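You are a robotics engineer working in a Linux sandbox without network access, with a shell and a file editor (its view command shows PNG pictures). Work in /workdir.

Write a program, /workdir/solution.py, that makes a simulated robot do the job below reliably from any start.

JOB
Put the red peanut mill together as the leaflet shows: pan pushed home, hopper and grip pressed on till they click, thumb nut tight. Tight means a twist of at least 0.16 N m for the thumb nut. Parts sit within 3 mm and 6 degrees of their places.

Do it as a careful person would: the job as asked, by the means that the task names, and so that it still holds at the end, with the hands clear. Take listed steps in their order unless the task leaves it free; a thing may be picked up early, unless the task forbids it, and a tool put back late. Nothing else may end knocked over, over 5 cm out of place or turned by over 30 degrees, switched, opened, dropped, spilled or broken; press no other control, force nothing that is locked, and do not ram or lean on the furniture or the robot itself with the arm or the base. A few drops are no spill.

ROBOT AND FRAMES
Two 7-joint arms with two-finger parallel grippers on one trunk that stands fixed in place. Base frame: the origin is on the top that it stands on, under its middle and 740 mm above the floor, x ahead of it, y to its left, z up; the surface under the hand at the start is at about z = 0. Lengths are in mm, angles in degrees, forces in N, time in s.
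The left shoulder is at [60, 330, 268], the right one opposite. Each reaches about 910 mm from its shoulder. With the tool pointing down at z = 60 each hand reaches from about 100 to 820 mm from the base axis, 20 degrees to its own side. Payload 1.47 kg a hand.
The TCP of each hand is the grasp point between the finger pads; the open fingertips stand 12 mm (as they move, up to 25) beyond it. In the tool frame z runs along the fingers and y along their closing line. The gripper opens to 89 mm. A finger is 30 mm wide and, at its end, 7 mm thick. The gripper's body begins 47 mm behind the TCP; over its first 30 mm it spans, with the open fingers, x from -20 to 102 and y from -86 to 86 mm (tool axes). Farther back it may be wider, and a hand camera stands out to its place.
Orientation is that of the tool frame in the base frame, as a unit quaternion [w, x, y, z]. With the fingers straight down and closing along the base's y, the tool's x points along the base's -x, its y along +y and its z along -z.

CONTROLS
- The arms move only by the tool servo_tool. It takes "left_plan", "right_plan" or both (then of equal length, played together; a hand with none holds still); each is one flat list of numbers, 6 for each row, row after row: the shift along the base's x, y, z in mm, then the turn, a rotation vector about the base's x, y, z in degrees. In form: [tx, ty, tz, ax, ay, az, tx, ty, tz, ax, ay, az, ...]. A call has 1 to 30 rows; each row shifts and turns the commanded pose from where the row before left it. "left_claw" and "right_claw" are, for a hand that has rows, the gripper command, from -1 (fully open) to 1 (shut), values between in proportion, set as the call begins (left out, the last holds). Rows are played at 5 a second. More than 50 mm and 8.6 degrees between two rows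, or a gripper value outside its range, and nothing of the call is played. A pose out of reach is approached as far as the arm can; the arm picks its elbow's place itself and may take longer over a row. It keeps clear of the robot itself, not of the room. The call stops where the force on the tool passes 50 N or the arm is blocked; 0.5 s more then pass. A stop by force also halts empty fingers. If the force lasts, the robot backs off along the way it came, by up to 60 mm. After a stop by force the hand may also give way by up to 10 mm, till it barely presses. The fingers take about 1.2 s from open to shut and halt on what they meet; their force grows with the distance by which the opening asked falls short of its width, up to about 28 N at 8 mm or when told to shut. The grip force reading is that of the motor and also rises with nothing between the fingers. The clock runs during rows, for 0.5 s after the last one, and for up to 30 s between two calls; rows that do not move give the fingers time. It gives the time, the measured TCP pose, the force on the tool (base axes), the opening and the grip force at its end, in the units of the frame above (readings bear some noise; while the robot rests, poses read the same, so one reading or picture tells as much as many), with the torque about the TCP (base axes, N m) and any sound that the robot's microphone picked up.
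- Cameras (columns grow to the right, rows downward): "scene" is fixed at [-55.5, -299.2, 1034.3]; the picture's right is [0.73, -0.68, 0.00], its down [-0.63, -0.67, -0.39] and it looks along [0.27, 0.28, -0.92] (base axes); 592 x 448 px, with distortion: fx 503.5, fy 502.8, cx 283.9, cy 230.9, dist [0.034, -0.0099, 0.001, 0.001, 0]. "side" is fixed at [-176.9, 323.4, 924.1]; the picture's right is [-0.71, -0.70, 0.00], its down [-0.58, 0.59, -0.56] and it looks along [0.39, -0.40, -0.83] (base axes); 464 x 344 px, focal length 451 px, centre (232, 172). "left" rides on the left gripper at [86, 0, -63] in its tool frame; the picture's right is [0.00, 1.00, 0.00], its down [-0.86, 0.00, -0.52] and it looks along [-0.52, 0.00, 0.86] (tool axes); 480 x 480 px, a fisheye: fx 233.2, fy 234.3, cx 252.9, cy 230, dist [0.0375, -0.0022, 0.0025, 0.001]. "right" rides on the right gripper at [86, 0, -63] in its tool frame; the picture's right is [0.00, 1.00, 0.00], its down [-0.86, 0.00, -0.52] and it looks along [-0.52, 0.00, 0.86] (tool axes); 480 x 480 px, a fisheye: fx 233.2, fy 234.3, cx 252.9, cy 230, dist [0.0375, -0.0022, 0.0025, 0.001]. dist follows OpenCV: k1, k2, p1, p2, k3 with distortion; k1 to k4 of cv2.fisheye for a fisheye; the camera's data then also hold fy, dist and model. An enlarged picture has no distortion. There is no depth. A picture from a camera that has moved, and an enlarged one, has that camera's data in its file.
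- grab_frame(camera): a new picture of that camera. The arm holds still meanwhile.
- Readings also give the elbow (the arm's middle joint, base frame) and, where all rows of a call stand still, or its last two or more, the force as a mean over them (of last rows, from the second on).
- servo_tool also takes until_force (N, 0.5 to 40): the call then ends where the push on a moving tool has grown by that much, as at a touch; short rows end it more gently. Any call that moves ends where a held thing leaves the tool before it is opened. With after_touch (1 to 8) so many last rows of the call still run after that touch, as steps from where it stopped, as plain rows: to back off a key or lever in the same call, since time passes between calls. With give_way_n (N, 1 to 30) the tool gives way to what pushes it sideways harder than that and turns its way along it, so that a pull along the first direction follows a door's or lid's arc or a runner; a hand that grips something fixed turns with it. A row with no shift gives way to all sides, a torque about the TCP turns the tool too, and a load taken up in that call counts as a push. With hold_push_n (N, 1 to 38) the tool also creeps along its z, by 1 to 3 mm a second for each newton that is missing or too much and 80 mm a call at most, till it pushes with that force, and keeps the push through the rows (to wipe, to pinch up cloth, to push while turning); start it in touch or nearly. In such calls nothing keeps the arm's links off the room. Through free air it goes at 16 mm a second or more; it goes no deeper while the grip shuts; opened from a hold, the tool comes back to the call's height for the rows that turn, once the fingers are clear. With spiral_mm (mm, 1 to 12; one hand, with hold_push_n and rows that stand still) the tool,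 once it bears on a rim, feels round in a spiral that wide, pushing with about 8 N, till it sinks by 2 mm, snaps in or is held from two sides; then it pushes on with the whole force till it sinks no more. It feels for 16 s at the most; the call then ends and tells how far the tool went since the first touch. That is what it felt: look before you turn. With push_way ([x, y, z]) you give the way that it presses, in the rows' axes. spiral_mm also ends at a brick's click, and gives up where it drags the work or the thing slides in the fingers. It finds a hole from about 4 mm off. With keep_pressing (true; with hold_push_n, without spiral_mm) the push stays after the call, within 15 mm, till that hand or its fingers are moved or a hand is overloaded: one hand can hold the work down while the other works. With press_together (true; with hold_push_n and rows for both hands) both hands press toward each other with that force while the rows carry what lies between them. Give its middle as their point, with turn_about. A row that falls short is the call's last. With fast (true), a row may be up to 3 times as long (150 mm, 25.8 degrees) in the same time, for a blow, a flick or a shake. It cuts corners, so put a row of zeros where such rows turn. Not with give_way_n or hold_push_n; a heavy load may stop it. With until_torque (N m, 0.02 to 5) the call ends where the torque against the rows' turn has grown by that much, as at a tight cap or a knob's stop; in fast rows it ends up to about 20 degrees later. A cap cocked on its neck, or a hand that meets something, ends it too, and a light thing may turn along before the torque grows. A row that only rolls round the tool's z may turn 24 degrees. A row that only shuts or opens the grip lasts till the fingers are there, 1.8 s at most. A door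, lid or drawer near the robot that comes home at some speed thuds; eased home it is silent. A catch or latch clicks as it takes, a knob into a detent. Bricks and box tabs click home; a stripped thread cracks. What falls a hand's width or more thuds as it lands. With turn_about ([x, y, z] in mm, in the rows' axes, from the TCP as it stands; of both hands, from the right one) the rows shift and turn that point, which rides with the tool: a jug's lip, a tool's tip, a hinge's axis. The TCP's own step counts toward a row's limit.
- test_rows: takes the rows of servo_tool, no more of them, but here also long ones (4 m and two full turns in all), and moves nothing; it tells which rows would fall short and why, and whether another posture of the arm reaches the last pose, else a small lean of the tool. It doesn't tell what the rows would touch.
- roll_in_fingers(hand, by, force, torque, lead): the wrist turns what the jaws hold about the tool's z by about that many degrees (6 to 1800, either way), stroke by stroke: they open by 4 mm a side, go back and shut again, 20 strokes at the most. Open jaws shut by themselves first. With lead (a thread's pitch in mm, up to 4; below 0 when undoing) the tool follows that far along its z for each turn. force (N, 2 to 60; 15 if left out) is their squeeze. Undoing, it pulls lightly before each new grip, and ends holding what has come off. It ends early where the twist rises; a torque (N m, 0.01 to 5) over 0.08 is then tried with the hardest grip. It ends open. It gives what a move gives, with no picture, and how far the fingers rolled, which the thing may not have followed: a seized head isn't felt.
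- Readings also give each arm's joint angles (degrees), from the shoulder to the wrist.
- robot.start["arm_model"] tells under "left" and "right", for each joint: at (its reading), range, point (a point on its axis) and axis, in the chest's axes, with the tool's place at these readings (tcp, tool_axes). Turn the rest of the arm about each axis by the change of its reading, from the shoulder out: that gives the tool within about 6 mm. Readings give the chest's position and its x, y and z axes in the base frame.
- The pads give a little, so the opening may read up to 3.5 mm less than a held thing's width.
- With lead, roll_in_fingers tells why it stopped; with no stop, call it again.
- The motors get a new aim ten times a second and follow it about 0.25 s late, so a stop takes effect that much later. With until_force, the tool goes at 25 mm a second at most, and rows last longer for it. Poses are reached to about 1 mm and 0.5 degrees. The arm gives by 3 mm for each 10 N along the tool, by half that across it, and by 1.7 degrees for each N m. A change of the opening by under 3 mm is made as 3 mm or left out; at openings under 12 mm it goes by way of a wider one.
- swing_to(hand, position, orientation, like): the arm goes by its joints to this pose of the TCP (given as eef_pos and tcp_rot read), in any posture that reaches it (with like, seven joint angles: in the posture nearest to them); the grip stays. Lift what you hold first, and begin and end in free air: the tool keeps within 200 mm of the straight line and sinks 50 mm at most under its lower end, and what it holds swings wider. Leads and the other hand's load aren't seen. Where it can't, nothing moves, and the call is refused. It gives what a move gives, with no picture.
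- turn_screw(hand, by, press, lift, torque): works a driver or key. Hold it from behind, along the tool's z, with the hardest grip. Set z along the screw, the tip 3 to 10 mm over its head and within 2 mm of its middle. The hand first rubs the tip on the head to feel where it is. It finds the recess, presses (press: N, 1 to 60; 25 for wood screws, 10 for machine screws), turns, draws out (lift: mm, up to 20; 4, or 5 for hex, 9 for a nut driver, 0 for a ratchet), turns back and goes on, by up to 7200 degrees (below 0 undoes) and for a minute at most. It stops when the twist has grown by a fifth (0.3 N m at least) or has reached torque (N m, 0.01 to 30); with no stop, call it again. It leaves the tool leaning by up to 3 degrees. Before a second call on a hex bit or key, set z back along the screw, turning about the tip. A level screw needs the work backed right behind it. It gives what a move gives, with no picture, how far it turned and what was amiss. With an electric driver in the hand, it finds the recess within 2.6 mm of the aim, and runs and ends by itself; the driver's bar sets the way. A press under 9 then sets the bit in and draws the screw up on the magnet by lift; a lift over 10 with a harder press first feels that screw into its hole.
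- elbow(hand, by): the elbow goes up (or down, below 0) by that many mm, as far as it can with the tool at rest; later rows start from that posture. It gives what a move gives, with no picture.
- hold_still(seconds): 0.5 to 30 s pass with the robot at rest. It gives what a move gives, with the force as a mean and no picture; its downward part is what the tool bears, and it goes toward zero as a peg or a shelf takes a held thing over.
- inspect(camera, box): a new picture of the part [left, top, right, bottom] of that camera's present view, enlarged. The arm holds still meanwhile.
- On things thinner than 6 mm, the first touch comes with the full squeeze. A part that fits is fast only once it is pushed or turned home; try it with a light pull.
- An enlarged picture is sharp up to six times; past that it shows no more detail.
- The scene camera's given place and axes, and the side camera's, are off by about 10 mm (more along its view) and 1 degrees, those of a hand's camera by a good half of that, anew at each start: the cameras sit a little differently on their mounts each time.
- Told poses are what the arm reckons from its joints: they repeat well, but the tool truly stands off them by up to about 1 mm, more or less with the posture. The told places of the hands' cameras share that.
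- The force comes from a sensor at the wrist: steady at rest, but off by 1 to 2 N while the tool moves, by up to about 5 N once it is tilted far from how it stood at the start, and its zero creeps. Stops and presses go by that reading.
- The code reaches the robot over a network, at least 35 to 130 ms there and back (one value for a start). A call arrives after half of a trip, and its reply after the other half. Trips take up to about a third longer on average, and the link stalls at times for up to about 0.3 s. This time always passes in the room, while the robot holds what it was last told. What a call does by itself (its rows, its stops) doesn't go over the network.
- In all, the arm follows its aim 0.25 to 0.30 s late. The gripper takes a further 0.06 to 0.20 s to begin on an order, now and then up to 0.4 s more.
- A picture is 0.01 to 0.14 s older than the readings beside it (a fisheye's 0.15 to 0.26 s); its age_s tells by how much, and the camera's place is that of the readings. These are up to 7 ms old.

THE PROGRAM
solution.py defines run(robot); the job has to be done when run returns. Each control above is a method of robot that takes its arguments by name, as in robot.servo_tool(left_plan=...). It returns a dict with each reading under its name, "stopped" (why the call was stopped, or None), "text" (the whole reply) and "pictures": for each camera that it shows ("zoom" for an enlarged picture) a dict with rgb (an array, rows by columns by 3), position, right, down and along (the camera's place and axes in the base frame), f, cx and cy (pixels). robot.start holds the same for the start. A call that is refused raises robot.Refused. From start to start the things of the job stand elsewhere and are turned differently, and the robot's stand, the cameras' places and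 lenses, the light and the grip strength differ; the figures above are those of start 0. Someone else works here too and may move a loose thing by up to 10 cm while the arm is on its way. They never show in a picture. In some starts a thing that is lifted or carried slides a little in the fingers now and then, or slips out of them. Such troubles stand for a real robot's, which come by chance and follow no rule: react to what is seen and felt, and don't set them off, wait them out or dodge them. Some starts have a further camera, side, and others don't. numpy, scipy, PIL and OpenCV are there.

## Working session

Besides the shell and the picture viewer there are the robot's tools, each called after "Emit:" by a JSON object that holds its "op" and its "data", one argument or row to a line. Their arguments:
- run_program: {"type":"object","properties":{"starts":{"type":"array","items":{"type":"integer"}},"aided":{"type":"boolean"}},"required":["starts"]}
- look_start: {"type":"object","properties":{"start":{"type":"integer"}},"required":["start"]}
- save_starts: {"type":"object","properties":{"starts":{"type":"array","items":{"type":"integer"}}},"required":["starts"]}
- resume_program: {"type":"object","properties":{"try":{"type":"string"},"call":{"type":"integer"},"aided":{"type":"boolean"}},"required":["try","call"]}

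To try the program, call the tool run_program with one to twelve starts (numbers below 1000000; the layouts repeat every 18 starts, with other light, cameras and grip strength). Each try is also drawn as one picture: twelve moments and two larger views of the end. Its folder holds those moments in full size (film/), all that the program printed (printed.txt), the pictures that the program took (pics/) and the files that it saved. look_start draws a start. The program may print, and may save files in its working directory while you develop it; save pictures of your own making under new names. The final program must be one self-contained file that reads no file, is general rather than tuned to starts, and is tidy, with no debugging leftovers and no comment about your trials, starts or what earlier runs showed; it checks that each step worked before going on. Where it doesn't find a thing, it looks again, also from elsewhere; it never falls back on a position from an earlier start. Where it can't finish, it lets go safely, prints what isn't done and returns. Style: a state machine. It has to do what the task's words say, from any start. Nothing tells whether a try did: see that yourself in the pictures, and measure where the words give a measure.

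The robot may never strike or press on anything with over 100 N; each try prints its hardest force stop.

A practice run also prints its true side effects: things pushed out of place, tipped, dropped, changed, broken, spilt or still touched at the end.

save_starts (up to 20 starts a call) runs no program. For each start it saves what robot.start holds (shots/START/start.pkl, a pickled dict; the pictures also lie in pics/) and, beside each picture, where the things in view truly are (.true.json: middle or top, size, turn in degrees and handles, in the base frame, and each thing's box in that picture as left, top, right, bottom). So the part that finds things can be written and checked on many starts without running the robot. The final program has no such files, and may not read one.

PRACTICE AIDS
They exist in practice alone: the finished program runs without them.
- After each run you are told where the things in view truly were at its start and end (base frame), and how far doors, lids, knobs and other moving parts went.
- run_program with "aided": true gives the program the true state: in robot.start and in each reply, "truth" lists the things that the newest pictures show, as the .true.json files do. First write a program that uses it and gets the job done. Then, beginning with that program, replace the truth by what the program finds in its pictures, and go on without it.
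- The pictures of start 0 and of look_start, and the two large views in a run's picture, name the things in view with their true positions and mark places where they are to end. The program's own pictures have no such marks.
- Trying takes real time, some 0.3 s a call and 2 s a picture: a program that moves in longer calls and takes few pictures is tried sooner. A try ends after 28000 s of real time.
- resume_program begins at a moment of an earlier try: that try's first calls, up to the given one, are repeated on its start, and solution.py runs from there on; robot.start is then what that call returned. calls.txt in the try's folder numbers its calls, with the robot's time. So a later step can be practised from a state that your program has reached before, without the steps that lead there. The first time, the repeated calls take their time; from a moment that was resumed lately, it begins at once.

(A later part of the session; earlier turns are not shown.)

```bash
cd /workdir && cat src/g_world.py src/h_job.py tools/harness0.py tools/dev.py
```

```text
# ---------------------------------------------------------------- what is known of the bench

FIXTURES = [(TABLE, np.eye(4)), (STAND, np.eye(4)), (FOOT, shift(60, 330)), (FOOT, shift(60, -330))]
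WALL = Body([block(193, 400, -1200, 1200, 0, 1200, False)])
UPRIGHT = np.eye(4)
UNSEEN = [(Body([block(100, 900, -900, 900, 0, 110, False)]), UPRIGHT),
          (Body([Prism([[(440, 0), (900, 0), (900, 1200), (640, 1200), (640, 270), (586, 270)]], -900, 900, False)]),
           turn(EX, 90))]
ASIDE = [(Body([block(100, 900, 600, 1200, 0, 130, False)]), UPRIGHT),
         (Body([block(100, 900, -1200, -600, 0, 130, False)]), UPRIGHT)]


class World:
    def __init__(self):
        self.mill = self.board = self.leaflet = None
        self.loose = {}
        self.seats = {"mill": np.eye(4)}

    def assembly(self, without=None):
        """The mill and what is on it, in the mill's frame."""
        return [(BODIES[name], seat) for name, seat in self.seats.items() if name != without]

    def mounted(self, without=None):
        return [(body, self.mill @ seat) for body, seat in self.assembly(without)]

    def furniture(self):
        things = FIXTURES + ASIDE
        if self.board is None or self.leaflet is None:
            return things + UNSEEN
        return things + [(BODIES["board"], self.board), (BODIES["fittings"], self.board),
                         (BODIES["leaflet"], self.leaflet), (WALL, self.leaflet @ turn(EX, -90))]

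    def things(self, *without):
        """Everything that the arms have to keep clear of."""
        things = self.furniture() + [(BODIES[name], at) for name, at in self.loose.items() if name not in without]
        if self.mill is None:
            return things + [(UNSEEN[0][0], shift(z=65))]
        return things + [(BODIES[name], self.mill @ seat) for name, seat in self.seats.items() if name not in without]


# ---------------------------------------------------------------- the job

def other(hand):
    return HANDS[hand == "left"]


def side(hand):
    return 1 if hand == "left" else -1


class Scout:
    """Moves the arms through free air and looks at things."""

    def __init__(self, rig, world):
        self.rig, self.world = rig, world
        self.load = dict.fromkeys(HANDS)

    def balls(self, hand):
        balls = gripper_balls(self.rig.opening(hand))
        if self.load[hand]:
            name, grasp = self.load[hand]
            balls = np.vstack([balls, carried(inv(grasp), body_balls(BODIES[name]))[0]])
        return balls

    def arm_balls(self, hand):
        return whole_arm(self.rig.arms[hand], self.rig.joints(hand))[0]

    def travel(self, hand, posture):
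        """Swings to a posture; tells whether there was a way."""
        router = Router(self.rig.arms[hand], self.world.things(), self.balls(hand), self.arm_balls(other(hand)))
        route = router.route(self.rig.joints(hand), posture)
        try:
            for stop in route or ():
                self.rig.swing(hand, stop)
        except Refusal:
            return False
        return route is not None

    def aim(self, hand, point, distances, slants, dislike=None, shun=None):
        """Points the camera at a point; slant is the line of sight's angle from the vertical.

        dislike gives a cost for each camera place; shun are spheres that the arm has to leave room for.
        """
        arm, mount, things = self.rig.arms[hand], self.rig.mounts[hand], self.world.things()
        sight = unit(mount[:3, :3] @ (0, -0.3, 1))
        tools = np.array([pose(point) @ tool_down((0, 0, 0), yaw, slant - angle(sight, EZ)) @
                          pose(-mount[:3, 3] - distance * sight)
                          for yaw in range(0, 360, 20) for slant in slants for distance in distances])
        tools = tools[room_among(things, carried(tools, self.balls(hand))) > 20]
        costs, postures = reach(arm, tools[:, None], things)
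        others = self.arm_balls(other(hand))
        others = others if shun is None else np.vstack([others, shun])
        costs[room_between(whole_arm(arm, postures), others) < 25] = np.inf
        eyes = (tools @ mount)[:, :3, 3]
        line = point + np.linspace(0.25, 1, 16)[:, None] * (eyes - point)[:, None]
        line = np.concatenate([line, np.full((*line.shape[:2], 1), 6.0)], 2)
        costs += 3 * (room_among(things, line) < 0) + 3 * (room_between(line, others) < -10)
        costs += np.abs(postures - self.rig.joints(hand)).max(1, initial=0) / 400 + (dislike(eyes) if dislike else 0)
        return any(self.travel(hand, postures[i]) for i in np.argsort(costs)[:5] if np.isfinite(costs[i]))

    def overview(self, hand, x, y, slants=(-8, 0, 8, 16), distance=400):
        """A view of a patch of the table with the tool's pose, if the hand can get there."""
        point = np.array([x, y, 0.0])
        if not self.aim(hand, point, [distance], slants, lambda eyes: np.linalg.norm((eyes - point)[:, :2], axis=1) / 150):
            return []
        return [(hand, self.rig.tool(hand), self.rig.look(hand, point, 0.55 * distance))]

    def retire(self, hand):
        """Takes an arm out to its own side."""
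        return self.aim(hand, np.array([330, 400 * side(hand), 0.0]), [380, 440], (0, 12))

    def sweep(self):
        for hand in HANDS + HANDS[:1]:
            if abs(self.rig.tool(hand)[1, 3]) < 300:
                self.retire(hand)
        return [shot for hand in HANDS for x, y in ((400, 110), (140, 110), (150, 370), (400, 370))
                for shot in self.overview(hand, x, y * side(hand))]

    def calibrate(self, hand):
        """Finds out how the camera truly sits on the hand, from the mill as seen from several sides."""
        sightings, tools = [], []
        for bearing, slant in ((0, 45), (-70, 40), (70, 40), (180, 8)):
            point = apply(self.world.mill, (0, -15, 60))
            wanted = turn(EZ, bearing + 90 * side(hand))[:2, 0]
            if self.aim(hand, point, [270, 320], [slant], lambda eyes: -8 * unit((eyes - point)[:, :2]) @ wanted):
                view = self.rig.look(hand, point, 115)
                fit = Fit(self.world.assembly(), self.world.mill, [view], (9, 9, 9, 0.8, 0.8, 2))
                if fit.score > 0.3:
                    sightings.append((self.rig.tool(hand), fit))
        self.retire(hand)
        if len(sightings) < 3:
            raise Trouble(f"the {hand} camera didn't see the mill from enough sides")
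        self.rig.mounts[hand], self.world.mill, miss = solve_mount(sightings, self.rig.mounts[hand], self.world.mill)
        print(hand, "calibrated", [round(f.score, 2) for _, f in sightings], round(miss, 2), self.world.mill[:3, 3])


def level(T, height):
    """The pose set upright at a height."""
    return pose((*T[:2, 3], height)) @ turn(EZ, heading(T[:3, 0]))


def find_mill(views):
    body, fits = BODIES["mill"], []
    for view in views:
        red = (view.rgb[..., 0] > 2.0 * view.rgb[..., 1] + 8) & (view.rgb[..., 2] > 0.7 * view.rgb[..., 1])
        if red.mean() > 0.02:
            for _, guess in Chart([view]).search(body, UPRIGHT, range(0, 360, 5), [BOARD_TOP], 2):
                spins = [guess @ turn(EZ, spin) for spin in (0, 90, 180, 270)]
                fit = best_fit(body, spins, [view], (5, 5, 8, 0.8, 0.8, 3))
                if view.covers(view.project(apply(fit.pose, body.centre)), 40)[0]:
                    fits.append(fit)
    fit = max(fits, key=lambda fit: fit.score, default=None)
    print("mill", [round(f.score, 2) for f in fits])
    return level(fit.pose, BOARD_TOP) if fit and fit.score > 0.25 else None


def find_furniture(views, others):
    """The poses of the board and the leaflet."""
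    chart, found = Chart(views), []
    for name, attitude, yaw in (("board", UPRIGHT, -90), ("leaflet", turn(EX, 90), 0)):
        matches = chart.search(BODIES[name], attitude, yaw + np.arange(-12, 12.1, 0.5), [0], 3)
        fit = best_fit(BODIES[name], [at for _, at in matches], views, (4, 4, 0.01, 0.01, 0.01, 0.7), others, play=2)
        print(name, [round(s, 2) for s, _ in matches], round(fit.score, 2))
        found.append(fit.pose)
    return found
import pickle,time
class Dev:
    def __init__(s,robot): s.r=robot; s.Refused=robot.Refused; s.start=robot.start; s.n=0
    def __getattr__(s,name):
        def f(**k):
            try: r=getattr(s.r,name)(**k)
            except s.Refused as e: print('   REFUSED',name,e,np.round(k.get('like',0))); raise
            s.n+=1
            extra=[l for l in r['text'].split('\n') if not l.startswith(('left','right','chest','time','truth'))]
            if extra and name not in('grab_frame','inspect'): print('   >',s.n,name,[e[:120] for e in extra])
            if name=='swing_to':
                d=np.abs(np.array(r[k['hand']+'_joint angles'])-k['like']).max()
                if d>3: print('   POSTURE OFF',s.n,np.round(k['like']),r[k['hand']+'_joint angles'])
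            return r
        return f
def run(robot):
    np.set_printoptions(precision=2,suppress=True); t=time.time()
    rig=Rig(Dev(robot)); world=World(); sc=Scout(rig,world)
    shots=sc.sweep(); print('sweep',len(shots),time.time()-t)
    def dump(): pickle.dump(dict(shots=[(h,T,v.rgb,v.focal,v.middle) for h,T,v in shots],mounts=rig.mounts,mill=world.mill,board=world.board,leaflet=world.leaflet),open('survey.pkl','wb'))
    dump(); views=[v for _,_,v in shots]
    world.mill=find_mill(views); print(apply(world.mill,(0,-20,0)),heading(world.mill[:3,0]),time.time()-t)
    for h in HANDS: sc.calibrate(h)
    for h,T,v in shots: v.camera=T@rig.mounts[h]
    dump(); print(apply(world.mill,(0,-20,0)),heading(world.mill[:3,0]),time.time()-t)
    world.board,world.leaflet=find_furniture(views,world.mounted()); dump()
    print('board',world.board[:3,3],heading(world.board[:3,0]),'leaflet',apply(world.leaflet,(96.5,0,0)),heading(world.leaflet[:3,0]),time.time()-t)
import glob,pickle,time,sys,json,inspect,os
SRC=sorted(glob.glob('/workdir/src/*.py'))
for _f in SRC: exec(compile(open(_f).read(),_f,'exec'))
np.set_printoptions(precision=2,suppress=True,linewidth=170)
def told(p):
    u,_,v=np.linalg.svd(np.c_[p['right'],p['down'],p['along']]); return pose(p['position'],u@v)
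def old_view(f,he=None):
    p=pickle.load(open(f,'rb')); C=told(p)
    x=np.load(f"/workdir/runs/004_start0/he_{p['cam'][0]}.npy") if he is None else he
    v=View(p,C@twist(np.r_[x[:3],x[3:]/300])); v.p=p; return v
def draw(view,pieces,T,others=(),size=480,off=None,im=None,col=(0,255,0),gain=1.3):
    s=size/view.rgb.shape[1]
    if im is None: im=cv2.resize((255*(view.rgb[:,:,::-1]/255.)**(1/gain)).astype(np.uint8),None,fx=s,fy=s,interpolation=cv2.INTER_CUBIC)
    rows=visible_edges(pieces,T,view,others)
    if len(rows):
      for u,v in (view.project(rows[:,:3])+.5)*s-.5: cv2.circle(im,(int(u*16),int(v*16)),12,col,-1,cv2.LINE_AA,4)
    return im
def tile(ims,cols,out='/workdir/view/a.png'):
    H=max(i.shape[0] for i in ims);W=max(i.shape[1] for i in ims)
    ims=[np.pad(i,((0,H-i.shape[0]),(0,W-i.shape[1]),(0,0))) for i in ims]
    while len(ims)%cols: ims.append(np.zeros_like(ims[0]))
    cv2.imwrite(out,np.vstack([np.hstack(ims[i:i+cols]) for i in range(0,len(ims),cols)]))
def label(im,t,y=14): cv2.putText(im,t,(3,y),0,0.45,(0,0,0),3);cv2.putText(im,t,(3,y),0,0.45,(0,255,255),1); return im
def load_view(f):
    t=pickle.load(open(f,'rb')); return View({'rgb':t[0],'f':t[2][0],'fy':t[2][1],'cx':t[3][0],'cy':t[3][1]},t[1])
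I4=np.eye(4)
```

```bash
cd /workdir && cat tools/exp3.py; ls runs runs/017_start0 runs/017_start0/pics; cat runs/017_start0/printed.txt; cat shots/0/pics/000_scene.true.json | head -c 3000; du -sh runs; df -h /workdir
```

```text
import pickle
I4=np.eye(4)
class Dev:
    def __init__(s,robot):
        s.r=robot; s.Refused=robot.Refused
        st=pickle.load(open('/workdir/shots/0/start.pkl','rb')); s.start=st
    def __getattr__(s,name):
        def f(**k):
            r=getattr(s.r,name)(**k)
            extra=[l for l in r['text'].split('\n') if not l.startswith(('left','right','chest','time','truth'))]
            if extra and name not in('grab_frame','inspect'): print('   >',name,[e[:200] for e in extra])
            return r
        return f
def make(robot):
    np.set_printoptions(precision=2,suppress=True)
    x=Rig(Dev(robot)); x.now=robot.start
    for h in HANDS:
        e=np.load(f'/workdir/runs/004_start0/he_{h[0]}.npy'); x.mounts[h]=x.mounts[h]@twist(np.r_[e[:3],e[3:]/300])
    return x
def say(x,h,t=''):
    r=x.now; print(t,r['time'],r[h+'_eef_pos'],'F',r[h+'_force'],'M',r[h+'_wrist_torque'],'w',r[h+'_width'],r[h+'_grasp_force'])
def go(x,h,T):
    i,q=x.arms[h].postures(T[None]); x.swing(h,q[(x.arms[h].strain(q)+abs(q-x.joints(h)).sum(1)/2000).argmin()])
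def save(view,L,name):
    pickle.dump((view.rgb,view.camera,view.focal,view.middle,[a for b,a in view.screens],[T for _,T,_ in L]),open(name+'.pkl','wb'))
    im=cv2.resize(view.rgb[:,:,::-1],None,fx=1.5,fy=1.5,interpolation=cv2.INTER_CUBIC)
    for (pieces,T,others),col in zip(L,((0,255,0),(255,255,0))):
        rows=visible_edges(pieces,T,view,others)
        for u,v in (view.project(rows[:,:3])+.5)*1.5-.5: cv2.circle(im,(int(u*16),int(v*16)),12,col,-1,cv2.LINE_AA,4)
    cv2.imwrite(name+'.png',im)
def grasp(at,w,az,lean=0,back=0):
    return tool_down(at,az,lean)@shift(back,0,-fingertip(w))
M=pose((264.35,-20.6,8))@turn(EZ,-91.3)
def aimed(P,az,lean,d,x,h):
    "tool pose whose camera looks at P from distance d, 12 deg above the camera's axis"
    T=tool_down((0,0,0),az,lean); C=T@x.mounts[h]; way=apply(C,(0,-0.3,1))-C[:3,3]
    return pose(P-unit(way)*d-C[:3,3])@T
def park(x,h): go(x,h,aimed(apply(M,(0,0,130)),-90 if h=='left' else 90,45,300,x,h))
ORDER=['mill','pan','burr','auger','hopper','cover','crank','nut','grip']
def pick(x,n,h,T,w,G,zup=190):
    A=T@G; up=shift(z=zup-A[2,3])@A
    go(x,h,up); x.jaws(h,min(88,w+20)); x.move(h,shift(z=35)@A); x.move(h,A,until_force=8); say(x,h,n+' at')
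    x.jaws(h,0); say(x,h,'shut'); x.move(h,up); say(x,h,'lifted'); return up
def measure(x,n,h,G,P,tag,radius=75,spread=(2,2,2,3,3,3)):
    b=BODIES[n]; pieces=[(BODIES[k],SEATS[k]) for k in ORDER[:ORDER.index(n)]]
    held=x.tool(h)@inv(G); views=[]
    for c in (h,HANDS[h=='left']):
        v=x.look(c,P,radius)
        if c!=h: v.screens+=gripper_screens(x.tool(h),x.opening(h))
        Fm=Fit(pieces,M,[v],(1.5,1.5,1,.2,.2,.5),[(b,held)],pivot=apply(inv(M),P)); d=inv(M)@Fm.pose
        print('  anchor',c,round(Fm.score,2),apply(d,apply(inv(M),P))-apply(inv(M),P),rotvec(d))
        v.camera=M@inv(Fm.pose)@v.camera; views.append(v)
    others=[(k,M@a) for k,a in pieces]
    for vs in ([views[0]],[views[1]],views):
        F=Fit([(b,I4)],held,vs,spread,others,play=0.2); d=inv(held)@F.pose
        print('  in hand',np.round(F.scores,2),d[:3,3],rotvec(d))
    for v,c in zip(views,'ho'): save(v,[([(b,I4)],F.pose,others),(pieces,M,[(b,F.pose)])],f'{n}_{tag}{c}')
    return inv(F.pose)@x.tool(h)
def after(x,n,h,spin):
    b=BODIES[n]; pieces=[(BODIES[k],SEATS[k]) for k in ORDER[:ORDER.index(n)]]; S=M@SEATS[n]@turn(EZ,spin); views=[]
    for c in HANDS:
        v=x.look(c,apply(S,b.centre),65); Fm=Fit(pieces,M,[v],(1.5,1.5,1,.2,.2,.5),[(b,S)]); v.camera=M@inv(Fm.pose)@v.camera; views.append(v); print('  mill',Fm.score,(inv(M)@Fm.pose)[:3,3])
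    others=[(k,M@a) for k,a in pieces]; F=Fit([(b,I4)],S,views,(1,1,3,2,2,2),others); d=inv(S)@F.pose
    print(' after',np.round(F.scores,2),d[:3,3],rotvec(d))
    for v,c in zip(views,'lr'): save(v,[([(b,I4)],F.pose,others),(pieces,M,[(b,F.pose)])],f'{n}_after{c}')
def job(x,n,h,T,w,G,spin=0):
    up=pick(x,n,h,T,w,G)
    S=M@SEATS[n]@turn(EZ,spin)
    back,hover={'burr':(112,20),'auger':(110,108),'hopper':(100,20),'cover':(52,14),'crank':(30,25),'nut':(20,16)}[n]
    pre=shift(z=back)@S
    x.move(h,shift(z=110)@up); go(x,h,shift(z=300-(pre@G)[2,3])@pre@G); x.move(h,pre@G); x.move(h,shift(z=hover)@S@G)
    P=apply(S,(0,0,hover-4))
    G=measure(x,n,h,G,P,'a'); x.move(h,shift(z=hover-2)@S@G); G=measure(x,n,h,G,P,'b')
    for d in {'burr':(14,10,6,2,0,-1),'auger':(104,100,96,80,50,20,6,2,0,-1),'hopper':(14,10,7,4,2,0,-1),'cover':(9,5,2,0,-1),'crank':(12,7,4,1,-1),'nut':(12,9)}[n]:
        r=x.move(h,shift(z=d)@S@G,speed=20,until_force=6); say(x,h,f'{d} {(inv(S)@x.tool(h)@inv(G))[:3,3]}')
        if r: break
    if n=='hopper':
        x.step(h,(0,0,-12),speed=6,until_force=32); say(x,h,f'press {(inv(S)@x.tool(h)@inv(G))[:3,3]}')
    if n=='nut':
        for k in range(4):
            r=x.call('roll_in_fingers',hand=h,by=1800,lead=1.0,torque=0.25,force=20); say(x,h,f'roll {(inv(S)@x.tool(h)@inv(G))[:3,3]}')
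    x.jaws(h,min(88,w+16)); x.move(h,shift(z=300-x.tool(h)[2,3])@x.tool(h)); park(x,h); after(x,n,h,spin)
runs:
002_start0
003_start0
004_start0
005_start0
006_start0
007_start0
008_start0
009_start0
010_start0
011_start0
012_start0
013_start0
014_start0
015_start0
016_start0
017_start0
017_start14
grip0.npy

runs/017_start0:
calls.txt
film
film.png
pics
printed.txt
solution.py
survey.pkl

runs/017_start0/pics:
000_left.json
000_left.png
000_right.json
000_right.png
000_scene.json
000_scene.png
000_side.json
000_side.png
006_zoom.json
006_zoom.png
009_zoom.json
009_zoom.png
013_zoom.json
013_zoom.png
016_zoom.json
016_zoom.png
020_zoom.json
020_zoom.png
023_zoom.json
023_zoom.png
027_zoom.json
027_zoom.png
030_zoom.json
030_zoom.png
035_zoom.json
035_zoom.png
039_zoom.json
039_zoom.png
043_zoom.json
043_zoom.png
046_zoom.json
046_zoom.png
053_zoom.json
053_zoom.png
058_zoom.json
058_zoom.png
062_zoom.json
062_zoom.png
065_zoom.json
065_zoom.png
sweep 8 20.748969554901123
mill [0.58, 0.58, 0.53, 0.54, 0.56, 0.57, 0.53, 0.53]
[245.69 -20.51   8.  ] -90.89782248773726 25.165324449539185
left calibrated [0.64, 0.59, 0.59, 0.53] 0.47 [264.02 -20.09   7.94]
right calibrated [0.68, 0.62, 0.59, 0.59] 0.4 [264.23 -20.27   7.97]
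[244.24 -19.71   7.97] -91.61731798424199 58.75891876220703
board [0.69, 0.53, 0.51] 0.56
leaflet [0.35, 0.33, 0.33] 0.13
board [295.68 -20.54   0.  ] -91.4427354403576 leaflet [363.18  75.41  -0.  ] 0.6050837327280316 60.86037540435791
{"time_s": 0.0, "things": [{"name": "peanut mill", "centre": [244.0, -20.0, 90.0], "size": [124.0, 150.0, 164.0], "yaw": -91.0, "tilt": 0, "foot_top_z": [8.0, 173.0], "box": [255, 206, 339, 287]}, {"name": "catch pan", "centre": [140.0, 167.0, 23.0], "size": [52.0, 105.0, 36.0], "yaw": -60.0, "tilt": 9, "foot_top_z": [-4.0, 50.0], "box": [188, 191, 224, 241]}, {"name": "ring burr", "centre": [91.0, -144.0, 12.0], "size": [67.0, 51.0, 24.0], "yaw": -47.0, "tilt": 0, "foot_top_z": [0.0, 24.0], "box": [269, 323, 302, 351]}, {"name": "auger", "centre": [250.0, -306.0, 54.0], "size": [34.0, 34.0, 91.0], "yaw": 122.0, "tilt": 0, "foot_top_z": [8.0, 99.0], "box": [389, 328, 412, 350]}, {"name": "hopper cover", "centre": [378.0, 222.0, 17.0], "size": [59.0, 59.0, 18.0], "yaw": 101.0, "tilt": 0, "foot_top_z": [8.0, 26.0], "box": [255, 129, 280, 152]}, {"name": "crank", "centre": [363.0, -169.0, 29.0], "size": [100.0, 29.0, 26.0], "yaw": -107.0, "tilt": 0, "foot_top_z": [16.0, 42.0], "box": [370, 237, 401, 278]}, {"name": "hopper", "centre": [229.0, 263.0, 36.0], "size": [59.0, 59.0, 56.0], "yaw": -175.0, "tilt": 0, "foot_top_z": [8.0, 64.0], "box": [192, 145, 221, 180]}, {"name": "thumb nut", "centre": [380.0, 114.0, 16.0], "size": [27.0, 27.0, 15.0], "yaw": 69.0, "tilt": 0, "foot_top_z": [8.0, 23.0], "box": [294, 164, 306, 176]}, {"name": "crank grip", "centre": [356.0, -417.0, 14.0], "size": [29.0, 29.0, 38.0], "yaw": -99.0, "tilt": 82, "foot_top_z": [-8.0, 35.0], "box": [464, 338, 487, 355]}, {"name": "mill leaflet", "centre": [558.0, -130.0, 133.0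], "size": [420.0, 193.0, 265.0], "yaw": -89.0, "tilt": 0, "foot_top_z": [0.0, 265.0], "box": [334, 46, 568, 286]}, {"name": "mill board", "centre": [294.0, -21.0, 12.0], "size": [620.0, 280.0, 24.0], "yaw": -91.0, "tilt": 0, "foot_top_z": [0.0, 24.0], "box": [178, 113, 463, 375]}]}393M	runs
Filesystem      Size  Used Avail Use% Mounted on
/dev/vda        252G  1.9G   80G   3% /
```

View /workdir/start0/pics/000_scene.png

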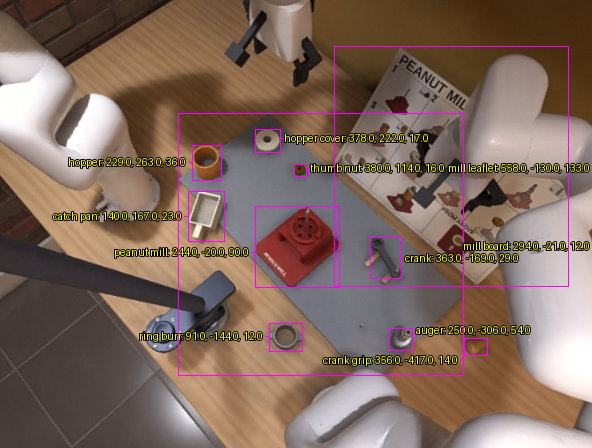

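Emit:
{"op": "run_program", "data": {
  "starts": [1,2,3,4,5,6,7,8]
}}

```text
start 1: the program ran to its end; ended at 75 s after 55 calls; force stops 0; side effects: none; picture: runs/018_start1/film.png
truly, at the start (base frame, mm): peanut mill middle [279.0, 64.0, 90.0], turned -94.0 degrees; catch pan middle [256.0, 202.0, 26.0], turned 51.0 degrees; ring burr middle [226.0, -110.0, 20.0], turned 179.0 degrees; auger middle [285.0, -304.0, 15.0], turned -13.0 degrees; hopper cover middle [368.0, 298.0, 17.0], turned -7.0 degrees; crank middle [452.0, -94.0, 21.0], turned -82.0 degrees; hopper middle [283.0, 349.0, 36.0], turned -138.0 degrees; thumb nut middle [464.0, 184.0, 16.0], turned 37.0 degrees; crank grip middle [437.0, -341.0, 14.0], turned 117.0 degrees; mill leaflet middle [611.0, 8.0, 133.0], turned -91.0 degrees; mill board middle [329.0, 61.0, 12.0], turned -94.0 degrees
truly, at the end (base frame, mm): peanut mill middle [279.0, 64.0, 90.0], turned -94.0 degrees; catch pan middle [256.0, 202.0, 26.0], turned 51.0 degrees; ring burr middle [226.0, -110.0, 20.0], turned 179.0 degrees; auger middle [285.0, -304.0, 15.0], turned -13.0 degrees; hopper cover middle [368.0, 298.0, 17.0], turned -7.0 degrees; crank middle [452.0, -94.0, 21.0], turned -82.0 degrees; hopper middle [283.0, 349.0, 36.0], turned -138.0 degrees; thumb nut middle [464.0, 184.0, 16.0], turned 37.0 degrees; crank grip middle [437.0, -341.0, 14.0], turned 117.0 degrees
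sweep 8 26.524534463882446
mill [0.48, 0.47]
[272.87  66.67   8.  ] -93.8447833749923 30.32232165336609
left calibrated [0.58, 0.56, 0.51, 0.51] 0.45 [299.06  63.93   7.95]
   POSTURE OFF 52 [ 65. -16.  -7. 121.   1.  69. -21.] [61.3, -16.0, -3.1, 121.0, 1.7, 68.9, -22.5]
right calibrated [0.63, 0.6, 0.57, 0.6] 0.32 [299.37  62.69   7.92]
[279.41  64.05   7.92] -93.88542309907992 65.96330499649048
board [0.61, 0.47, 0.47] 0.51
leaflet [0.37, 0.36, 0.36] 0.1
board [329.92  60.99   0.  ] -93.67131783254247 leaflet [ 18.83 -42.45   0.  ] -0.3018702308816687 67.8283200263977

start 2: the program ran to its end; ended at 81 s after 55 calls; force stops 0; side effects: none; picture: runs/018_start2/film.png
truly, at the start (base frame, mm): peanut mill middle [285.0, 25.0, 90.0], turned -90.0 degrees; catch pan middle [205.0, 154.0, 26.0], turned 101.0 degrees; ring burr middle [301.0, -101.0, 20.0], turned -91.0 degrees; auger middle [392.0, -259.0, 54.0], turned 172.0 degrees; hopper cover middle [404.0, 283.0, 17.0], turned -101.0 degrees; crank middle [382.0, -208.0, 21.0], turned 0.0 degrees; hopper middle [254.0, 306.0, 36.0], turned -43.0 degrees; thumb nut middle [481.0, -86.0, 12.0], turned 55.0 degrees; crank grip middle [284.0, -336.0, 14.0], turned -63.0 degrees; mill leaflet middle [615.0, 66.0, 133.0], turned -91.0 degrees; mill board middle [335.0, 25.0, 12.0], turned -90.0 degrees
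truly, at the end (base frame, mm): peanut mill middle [285.0, 25.0, 90.0], turned -90.0 degrees; catch pan middle [205.0, 154.0, 26.0], turned 101.0 degrees; ring burr middle [301.0, -101.0, 20.0], turned -91.0 degrees; auger middle [392.0, -259.0, 54.0], turned 172.0 degrees; hopper cover middle [404.0, 283.0, 17.0], turned -101.0 degrees; crank middle [382.0, -208.0, 21.0], turned 0.0 degrees; hopper middle [254.0, 306.0, 36.0], turned -43.0 degrees; thumb nut middle [481.0, -86.0, 12.0], turned 55.0 degrees; crank grip middle [284.0, -336.0, 14.0], turned -63.0 degrees
sweep 8 24.761149168014526
mill [0.58, 0.58, 0.49, 0.49, 0.48, 0.48, 0.46, 0.46]
[283.72  21.52   8.  ] -89.9011503748222 29.416278839111328
left calibrated [0.64, 0.59, 0.63, 0.55] 0.17 [304.8   24.63   7.98]
right calibrated [0.56, 0.52, 0.53, 0.54] 0.58 [304.92  24.13   7.96]
[284.92  24.16   7.96] -90.08427263576614 66.51928472518921
board [0.67, 0.49, 0.48] 0.52
leaflet [0.39, 0.39, 0.38] 0.12
board [335.48  24.61  -0.  ] -90.13469795902543 leaflet [ 16.74 -42.23  -0.  ] -0.10623947199350167 68.3754632472992

start 3: the program ran to its end; ended at 79 s after 55 calls; force stops 0; side effects: none; picture: runs/018_start3/film.png
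truly, at the start (base frame, mm): peanut mill middle [351.0, 74.0, 90.0], turned 78.0 degrees; catch pan middle [160.0, 228.0, 18.0], turned 65.0 degrees; ring burr middle [311.0, -279.0, 20.0], turned 62.0 degrees; auger middle [383.0, -307.0, 54.0], turned 171.0 degrees; hopper cover middle [419.0, 215.0, 17.0], turned -170.0 degrees; crank middle [437.0, -129.0, 21.0], turned 65.0 degrees; hopper middle [307.0, 254.0, 36.0], turned 0.0 degrees; thumb nut middle [384.0, 364.0, 8.0], turned -1.0 degrees; crank grip middle [122.0, -156.0, 14.0], turned -179.0 degrees; mill leaflet middle [603.0, 41.0, 133.0], turned -88.0 degrees; mill board middle [337.0, -3.0, 12.0], turned -90.0 degrees
truly, at the end (base frame, mm): peanut mill middle [351.0, 74.0, 90.0], turned 78.0 degrees; catch pan middle [160.0, 228.0, 18.0], turned 65.0 degrees; ring burr middle [311.0, -279.0, 20.0], turned 62.0 degrees; auger middle [383.0, -307.0, 54.0], turned 171.0 degrees; hopper cover middle [419.0, 215.0, 17.0], turned -170.0 degrees; crank middle [437.0, -129.0, 21.0], turned 65.0 degrees; hopper middle [307.0, 254.0, 36.0], turned 0.0 degrees; thumb nut middle [384.0, 364.0, 8.0], turned -1.0 degrees; crank grip middle [122.0, -156.0, 14.0], turned -179.0 degrees
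sweep 8 24.3377468585968
mill [0.47, 0.47, 0.19, 0.11, 0.19]
[348.58  76.2    8.  ] 77.60954794497843 29.876582622528076
left calibrated [0.64, 0.58, 0.61, 0.62] 0.27 [331.46  78.55   8.  ]
right calibrated [0.58, 0.5, 0.56, 0.55] 0.3 [331.26  78.24   7.94]
[350.78  73.91   7.94] 77.51961523033326 67.38709044456482
board [0.7, 0.55, 0.52] 0.54
leaflet [0.37, 0.36, 0.36] 0.14
board [338.84  -4.46   0.  ] -90.04647438259529 leaflet [  15.94 -159.46   -0.  ] -0.20303167334301306 69.21198058128357

start 4: the program ran to its end; ended at 80 s after 54 calls; force stops 0; side effects: none; picture: runs/018_start4/film.png
truly, at the start (base frame, mm): peanut mill middle [278.0, 34.0, 90.0], turned -94.0 degrees; catch pan middle [351.0, 189.0, 26.0], turned 64.0 degrees; ring burr middle [169.0, 193.0, 12.0], turned 135.0 degrees; auger middle [430.0, -213.0, 54.0], turned -13.0 degrees; hopper cover middle [385.0, 289.0, 17.0], turned -92.0 degrees; crank middle [233.0, -65.0, 21.0], turned 7.0 degrees; hopper middle [262.0, 307.0, 36.0], turned 17.0 degrees; thumb nut middle [451.0, 274.0, 16.0], turned -56.0 degrees; crank grip middle [221.0, -188.0, 22.0], turned 112.0 degrees; mill leaflet middle [605.0, -7.0, 133.0], turned -91.0 degrees; mill board middle [328.0, 31.0, 12.0], turned -94.0 degrees
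truly, at the end (base frame, mm): peanut mill middle [278.0, 34.0, 90.0], turned -94.0 degrees; catch pan middle [351.0, 189.0, 26.0], turned 64.0 degrees; ring burr middle [169.0, 193.0, 12.0], turned 135.0 degrees; auger middle [430.0, -213.0, 54.0], turned -13.0 degrees; hopper cover middle [385.0, 289.0, 17.0], turned -92.0 degrees; crank middle [233.0, -65.0, 21.0], turned 7.0 degrees; hopper middle [262.0, 307.0, 36.0], turned 17.0 degrees; thumb nut middle [451.0, 274.0, 16.0], turned -56.0 degrees; crank grip middle [221.0, -188.0, 22.0], turned 112.0 degrees
sweep 8 23.4161696434021
mill [0.47, 0.47, 0.52, 0.52, 0.49, 0.49]
[282.06  30.09   8.  ] -94.36891837532824 26.29915475845337
left calibrated [0.63, 0.61, 0.62, 0.58] 0.41 [298.    32.84   7.96]
   POSTURE OFF 48 [ 47.   4.  -9. 108.  22.  82.  52.] [43.7, 4.1, -5.3, 108.4, 22.4, 82.1, 52.3]
   POSTURE OFF 51 [ 63. -21.  -7. 125.   0.  70. -23.] [59.7, -21.1, -3.7, 125.6, 1.5, 69.6, -24.3]
right calibrated [0.61, 0.58, 0.51, 0.59] 0.35 [298.09  32.56   8.02]
[278.15  34.02   8.02] -94.17444826387498 64.06888175010681
board [0.69, 0.53, 0.52] 0.54
leaflet [0.37, 0.37, 0.37] 0.1
board [328.85  30.34   0.  ] -94.46776089585227 leaflet [ 15.56 -10.64   0.  ] 1.1194889173204676 65.89653658866882

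start 5: the program ran to its end; ended at 74 s after 55 calls; force stops 0; side effects: none; picture: runs/018_start5/film.png
truly, at the start (base frame, mm): peanut mill middle [290.0, -34.0, 90.0], turned -90.0 degrees; catch pan middle [278.0, 94.0, 26.0], turned -5.0 degrees; ring burr middle [185.0, -161.0, 17.0], turned -105.0 degrees; auger middle [209.0, -246.0, 54.0], turned 98.0 degrees; hopper cover middle [145.0, 120.0, 9.0], turned -49.0 degrees; crank middle [370.0, -189.0, 26.0], turned 47.0 degrees; hopper middle [420.0, 89.0, 36.0], turned -115.0 degrees; thumb nut middle [477.0, -188.0, 16.0], turned 6.0 degrees; crank grip middle [270.0, -276.0, 22.0], turned 11.0 degrees; mill board middle [340.0, -34.0, 12.0], turned -90.0 degrees; mill leaflet middle [609.0, -13.0, 133.0], turned -91.0 degrees
truly, at the end (base frame, mm): peanut mill middle [290.0, -34.0, 90.0], turned -90.0 degrees; catch pan middle [278.0, 94.0, 26.0], turned -5.0 degrees; ring burr middle [185.0, -161.0, 17.0], turned -105.0 degrees; auger middle [209.0, -246.0, 54.0], turned 98.0 degrees; hopper cover middle [145.0, 120.0, 9.0], turned -49.0 degrees; crank middle [370.0, -189.0, 26.0], turned 47.0 degrees; hopper middle [420.0, 89.0, 36.0], turned -115.0 degrees; thumb nut middle [477.0, -188.0, 16.0], turned 6.0 degrees; crank grip middle [270.0, -276.0, 22.0], turned 11.0 degrees
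sweep 8 24.820069313049316
mill [0.49, 0.49, 0.42, 0.17, 0.5, 0.5]
[292.44 -44.29   8.  ] -88.67457735595752 28.028368711471558
   POSTURE OFF 37 [ 61. -15.  -8. 120.   3.  71. -48.] [56.5, -15.3, -3.9, 120.0, 3.8, 71.0, -48.3]
left calibrated [0.55, 0.5, 0.5, 0.46] 0.4 [310.09 -34.36   7.98]
right calibrated [0.61, 0.59, 0.58, 0.57] 0.41 [309.85 -33.75   8.03]
[289.85 -33.99   8.03] -89.30753359626128 67.39045429229736
board [0.66, 0.47, 0.46] 0.5
leaflet [0.4, 0.39, 0.39] 0.09
board [341.03 -33.7    0.  ] -89.5157310256558 leaflet [ 16.41 -34.55  -0.  ] 0.40745654958736266 69.13701581954956

start 6: the program ran to its end; ended at 80 s after 55 calls; force stops 0; side effects: none; picture: runs/018_start6/film.png
truly, at the start (base frame, mm): peanut mill middle [296.0, -110.0, 90.0], turned -83.0 degrees; catch pan middle [383.0, 115.0, 26.0], turned -84.0 degrees; ring burr middle [150.0, -204.0, 16.0], turned -44.0 degrees; auger middle [436.0, -381.0, 54.0], turned -121.0 degrees; hopper cover middle [375.0, 282.0, 9.0], turned 7.0 degrees; crank middle [339.0, -268.0, 28.0], turned -56.0 degrees; hopper middle [213.0, 20.0, 36.0], turned 173.0 degrees; thumb nut middle [171.0, 102.0, 16.0], turned -33.0 degrees; crank grip middle [200.0, -308.0, 22.0], turned -113.0 degrees; mill leaflet middle [613.0, -51.0, 133.0], turned -91.0 degrees; mill board middle [311.0, -95.0, 12.0], turned -89.0 degrees
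truly, at the end (base frame, mm): peanut mill middle [296.0, -110.0, 90.0], turned -83.0 degrees; catch pan middle [383.0, 115.0, 26.0], turned -84.0 degrees; ring burr middle [150.0, -204.0, 16.0], turned -44.0 degrees; auger middle [436.0, -381.0, 54.0], turned -121.0 degrees; hopper cover middle [375.0, 282.0, 9.0], turned 7.0 degrees; crank middle [339.0, -268.0, 28.0], turned -56.0 degrees; hopper middle [213.0, 20.0, 36.0], turned 173.0 degrees; thumb nut middle [171.0, 102.0, 16.0], turned -33.0 degrees; crank grip middle [200.0, -308.0, 22.0], turned -113.0 degrees
sweep 8 27.6871280670166
mill [0.16, 0.47, 0.47, 0.07, 0.07, 0.16]
[ 293.58 -119.04    8.  ] -83.6293774616446 33.76404547691345
   POSTURE OFF 31 [48. 17. -5. 92. 24. 84. 58.] [51.2, 17.6, -8.2, 91.3, 25.3, 84.3, 57.6]
   POSTURE OFF 34 [  80.  -18.    0.  130.  -26.   58. -107.] [76.6, -18.0, 3.6, 130.0, -24.9, 57.4, -108.4]
   POSTURE OFF 37 [ 67.  -6.  -7. 111.   2.  69. -20.] [63.0, -5.6, -3.1, 110.8, 2.2, 68.8, -20.7]
left calibrated [0.62, 0.56, 0.58, 0.54] 0.4 [ 316.88 -107.16    8.05]
right calibrated [0.58, 0.55, 0.52, 0.56] 0.34 [ 316.12 -107.6     7.99]
[ 296.26 -109.99    7.99] -83.12421460393449 72.2621922492981
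board [0.67, 0.51, 0.49] 0.58
leaflet [0.39, 0.39, 0.38] 0.15
board [311.65 -94.48  -0.  ] -89.31580113425528 leaflet [18.28 92.33  0.  ] 0.06888828659185446 73.7436830997467

start 7: the program ran to its end; ended at 77 s after 55 calls; force stops 0; side effects: none; picture: runs/018_start7/film.png
truly, at the start (base frame, mm): peanut mill middle [272.0, -71.0, 90.0], turned -88.0 degrees; catch pan middle [144.0, 52.0, 22.0], turned -119.0 degrees; ring burr middle [187.0, -195.0, 20.0], turned -129.0 degrees; auger middle [341.0, -455.0, 46.0], turned -80.0 degrees; hopper cover middle [365.0, 67.0, 17.0], turned 42.0 degrees; crank middle [348.0, -245.0, 26.0], turned -91.0 degrees; hopper middle [345.0, 236.0, 36.0], turned -122.0 degrees; thumb nut middle [440.0, 198.0, 16.0], turned -52.0 degrees; crank grip middle [248.0, -397.0, 16.0], turned -141.0 degrees; mill leaflet middle [597.0, -2.0, 133.0], turned -89.0 degrees; mill board middle [322.0, -69.0, 12.0], turned -88.0 degrees
truly, at the end (base frame, mm): peanut mill middle [272.0, -71.0, 90.0], turned -88.0 degrees; catch pan middle [144.0, 52.0, 22.0], turned -119.0 degrees; ring burr middle [187.0, -195.0, 20.0], turned -129.0 degrees; auger middle [341.0, -455.0, 46.0], turned -80.0 degrees; hopper cover middle [365.0, 67.0, 17.0], turned 42.0 degrees; crank middle [348.0, -245.0, 26.0], turned -91.0 degrees; hopper middle [345.0, 236.0, 36.0], turned -122.0 degrees; thumb nut middle [440.0, 198.0, 16.0], turned -52.0 degrees; crank grip middle [248.0, -397.0, 16.0], turned -141.0 degrees
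sweep 8 23.667447328567505
mill [0.57, 0.57, 0.52, 0.52, 0.13, 0.13]
[271.45 -71.06   8.  ] -88.60879458240129 26.885631799697876
left calibrated [0.64, 0.59, 0.6, 0.49] 0.36 [292.89 -70.5    8.02]
right calibrated [0.66, 0.58, 0.59, 0.6] 0.44 [291.79 -70.16   7.95]
[271.8  -70.78   7.95] -88.22164348552303 64.75033402442932
board [0.69, 0.51, 0.5] 0.52
leaflet [0.34, 0.34, 0.33] 0.12
board [323.08 -68.2   -0.  ] -88.32619894910944 leaflet [ 16.55 -32.42   0.  ] -0.4438345228427301 66.75936794281006

start 8: the program ran to its end; ended at 78 s after 55 calls; force stops 0; side effects: none; picture: runs/018_start8/film.png
truly, at the start (base frame, mm): peanut mill middle [346.0, 60.0, 90.0], turned 165.0 degrees; catch pan middle [201.0, 132.0, 25.0], turned -15.0 degrees; ring burr middle [192.0, -102.0, 18.0], turned 63.0 degrees; auger middle [447.0, -147.0, 54.0], turned 94.0 degrees; hopper cover middle [440.0, 271.0, 17.0], turned -156.0 degrees; crank middle [397.0, -83.0, 29.0], turned 165.0 degrees; hopper middle [357.0, 368.0, 36.0], turned 60.0 degrees; thumb nut middle [205.0, 353.0, 12.0], turned -101.0 degrees; crank grip middle [414.0, -228.0, 16.0], turned -143.0 degrees; mill board middle [347.0, 98.0, 12.0], turned -91.0 degrees; mill leaflet middle [611.0, 66.0, 133.0], turned -91.0 degrees
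truly, at the end (base frame, mm): peanut mill middle [346.0, 60.0, 90.0], turned 165.0 degrees; catch pan middle [201.0, 132.0, 25.0], turned -15.0 degrees; ring burr middle [192.0, -102.0, 18.0], turned 63.0 degrees; auger middle [447.0, -147.0, 54.0], turned 94.0 degrees; hopper cover middle [440.0, 271.0, 17.0], turned -156.0 degrees; crank middle [397.0, -83.0, 29.0], turned 165.0 degrees; hopper middle [357.0, 368.0, 36.0], turned 60.0 degrees; thumb nut middle [205.0, 353.0, 12.0], turned -101.0 degrees; crank grip middle [414.0, -228.0, 16.0], turned -143.0 degrees
sweep 8 25.499913692474365
mill [0.5, 0.5, 0.55, 0.55, 0.46, 0.46]
[334.08  70.33   8.  ] 165.01269738081498 30.849029064178467
left calibrated [0.58, 0.58, 0.6, 0.58] 0.45 [340.49  41.52   7.95]
right calibrated [0.52, 0.55, 0.56, 0.55] 0.53 [340.59  40.21   8.01]
[345.95  59.48   8.01] 164.4416881239619 69.73624777793884
board [0.66, 0.47, 0.47] 0.4
leaflet [0.36, 0.35, 0.34] 0.1
board [348.66  98.11   0.  ] -91.08006053857352 leaflet [  17.18 -116.29   -0.  ] 0.15041620922756452 71.3533239364624
```

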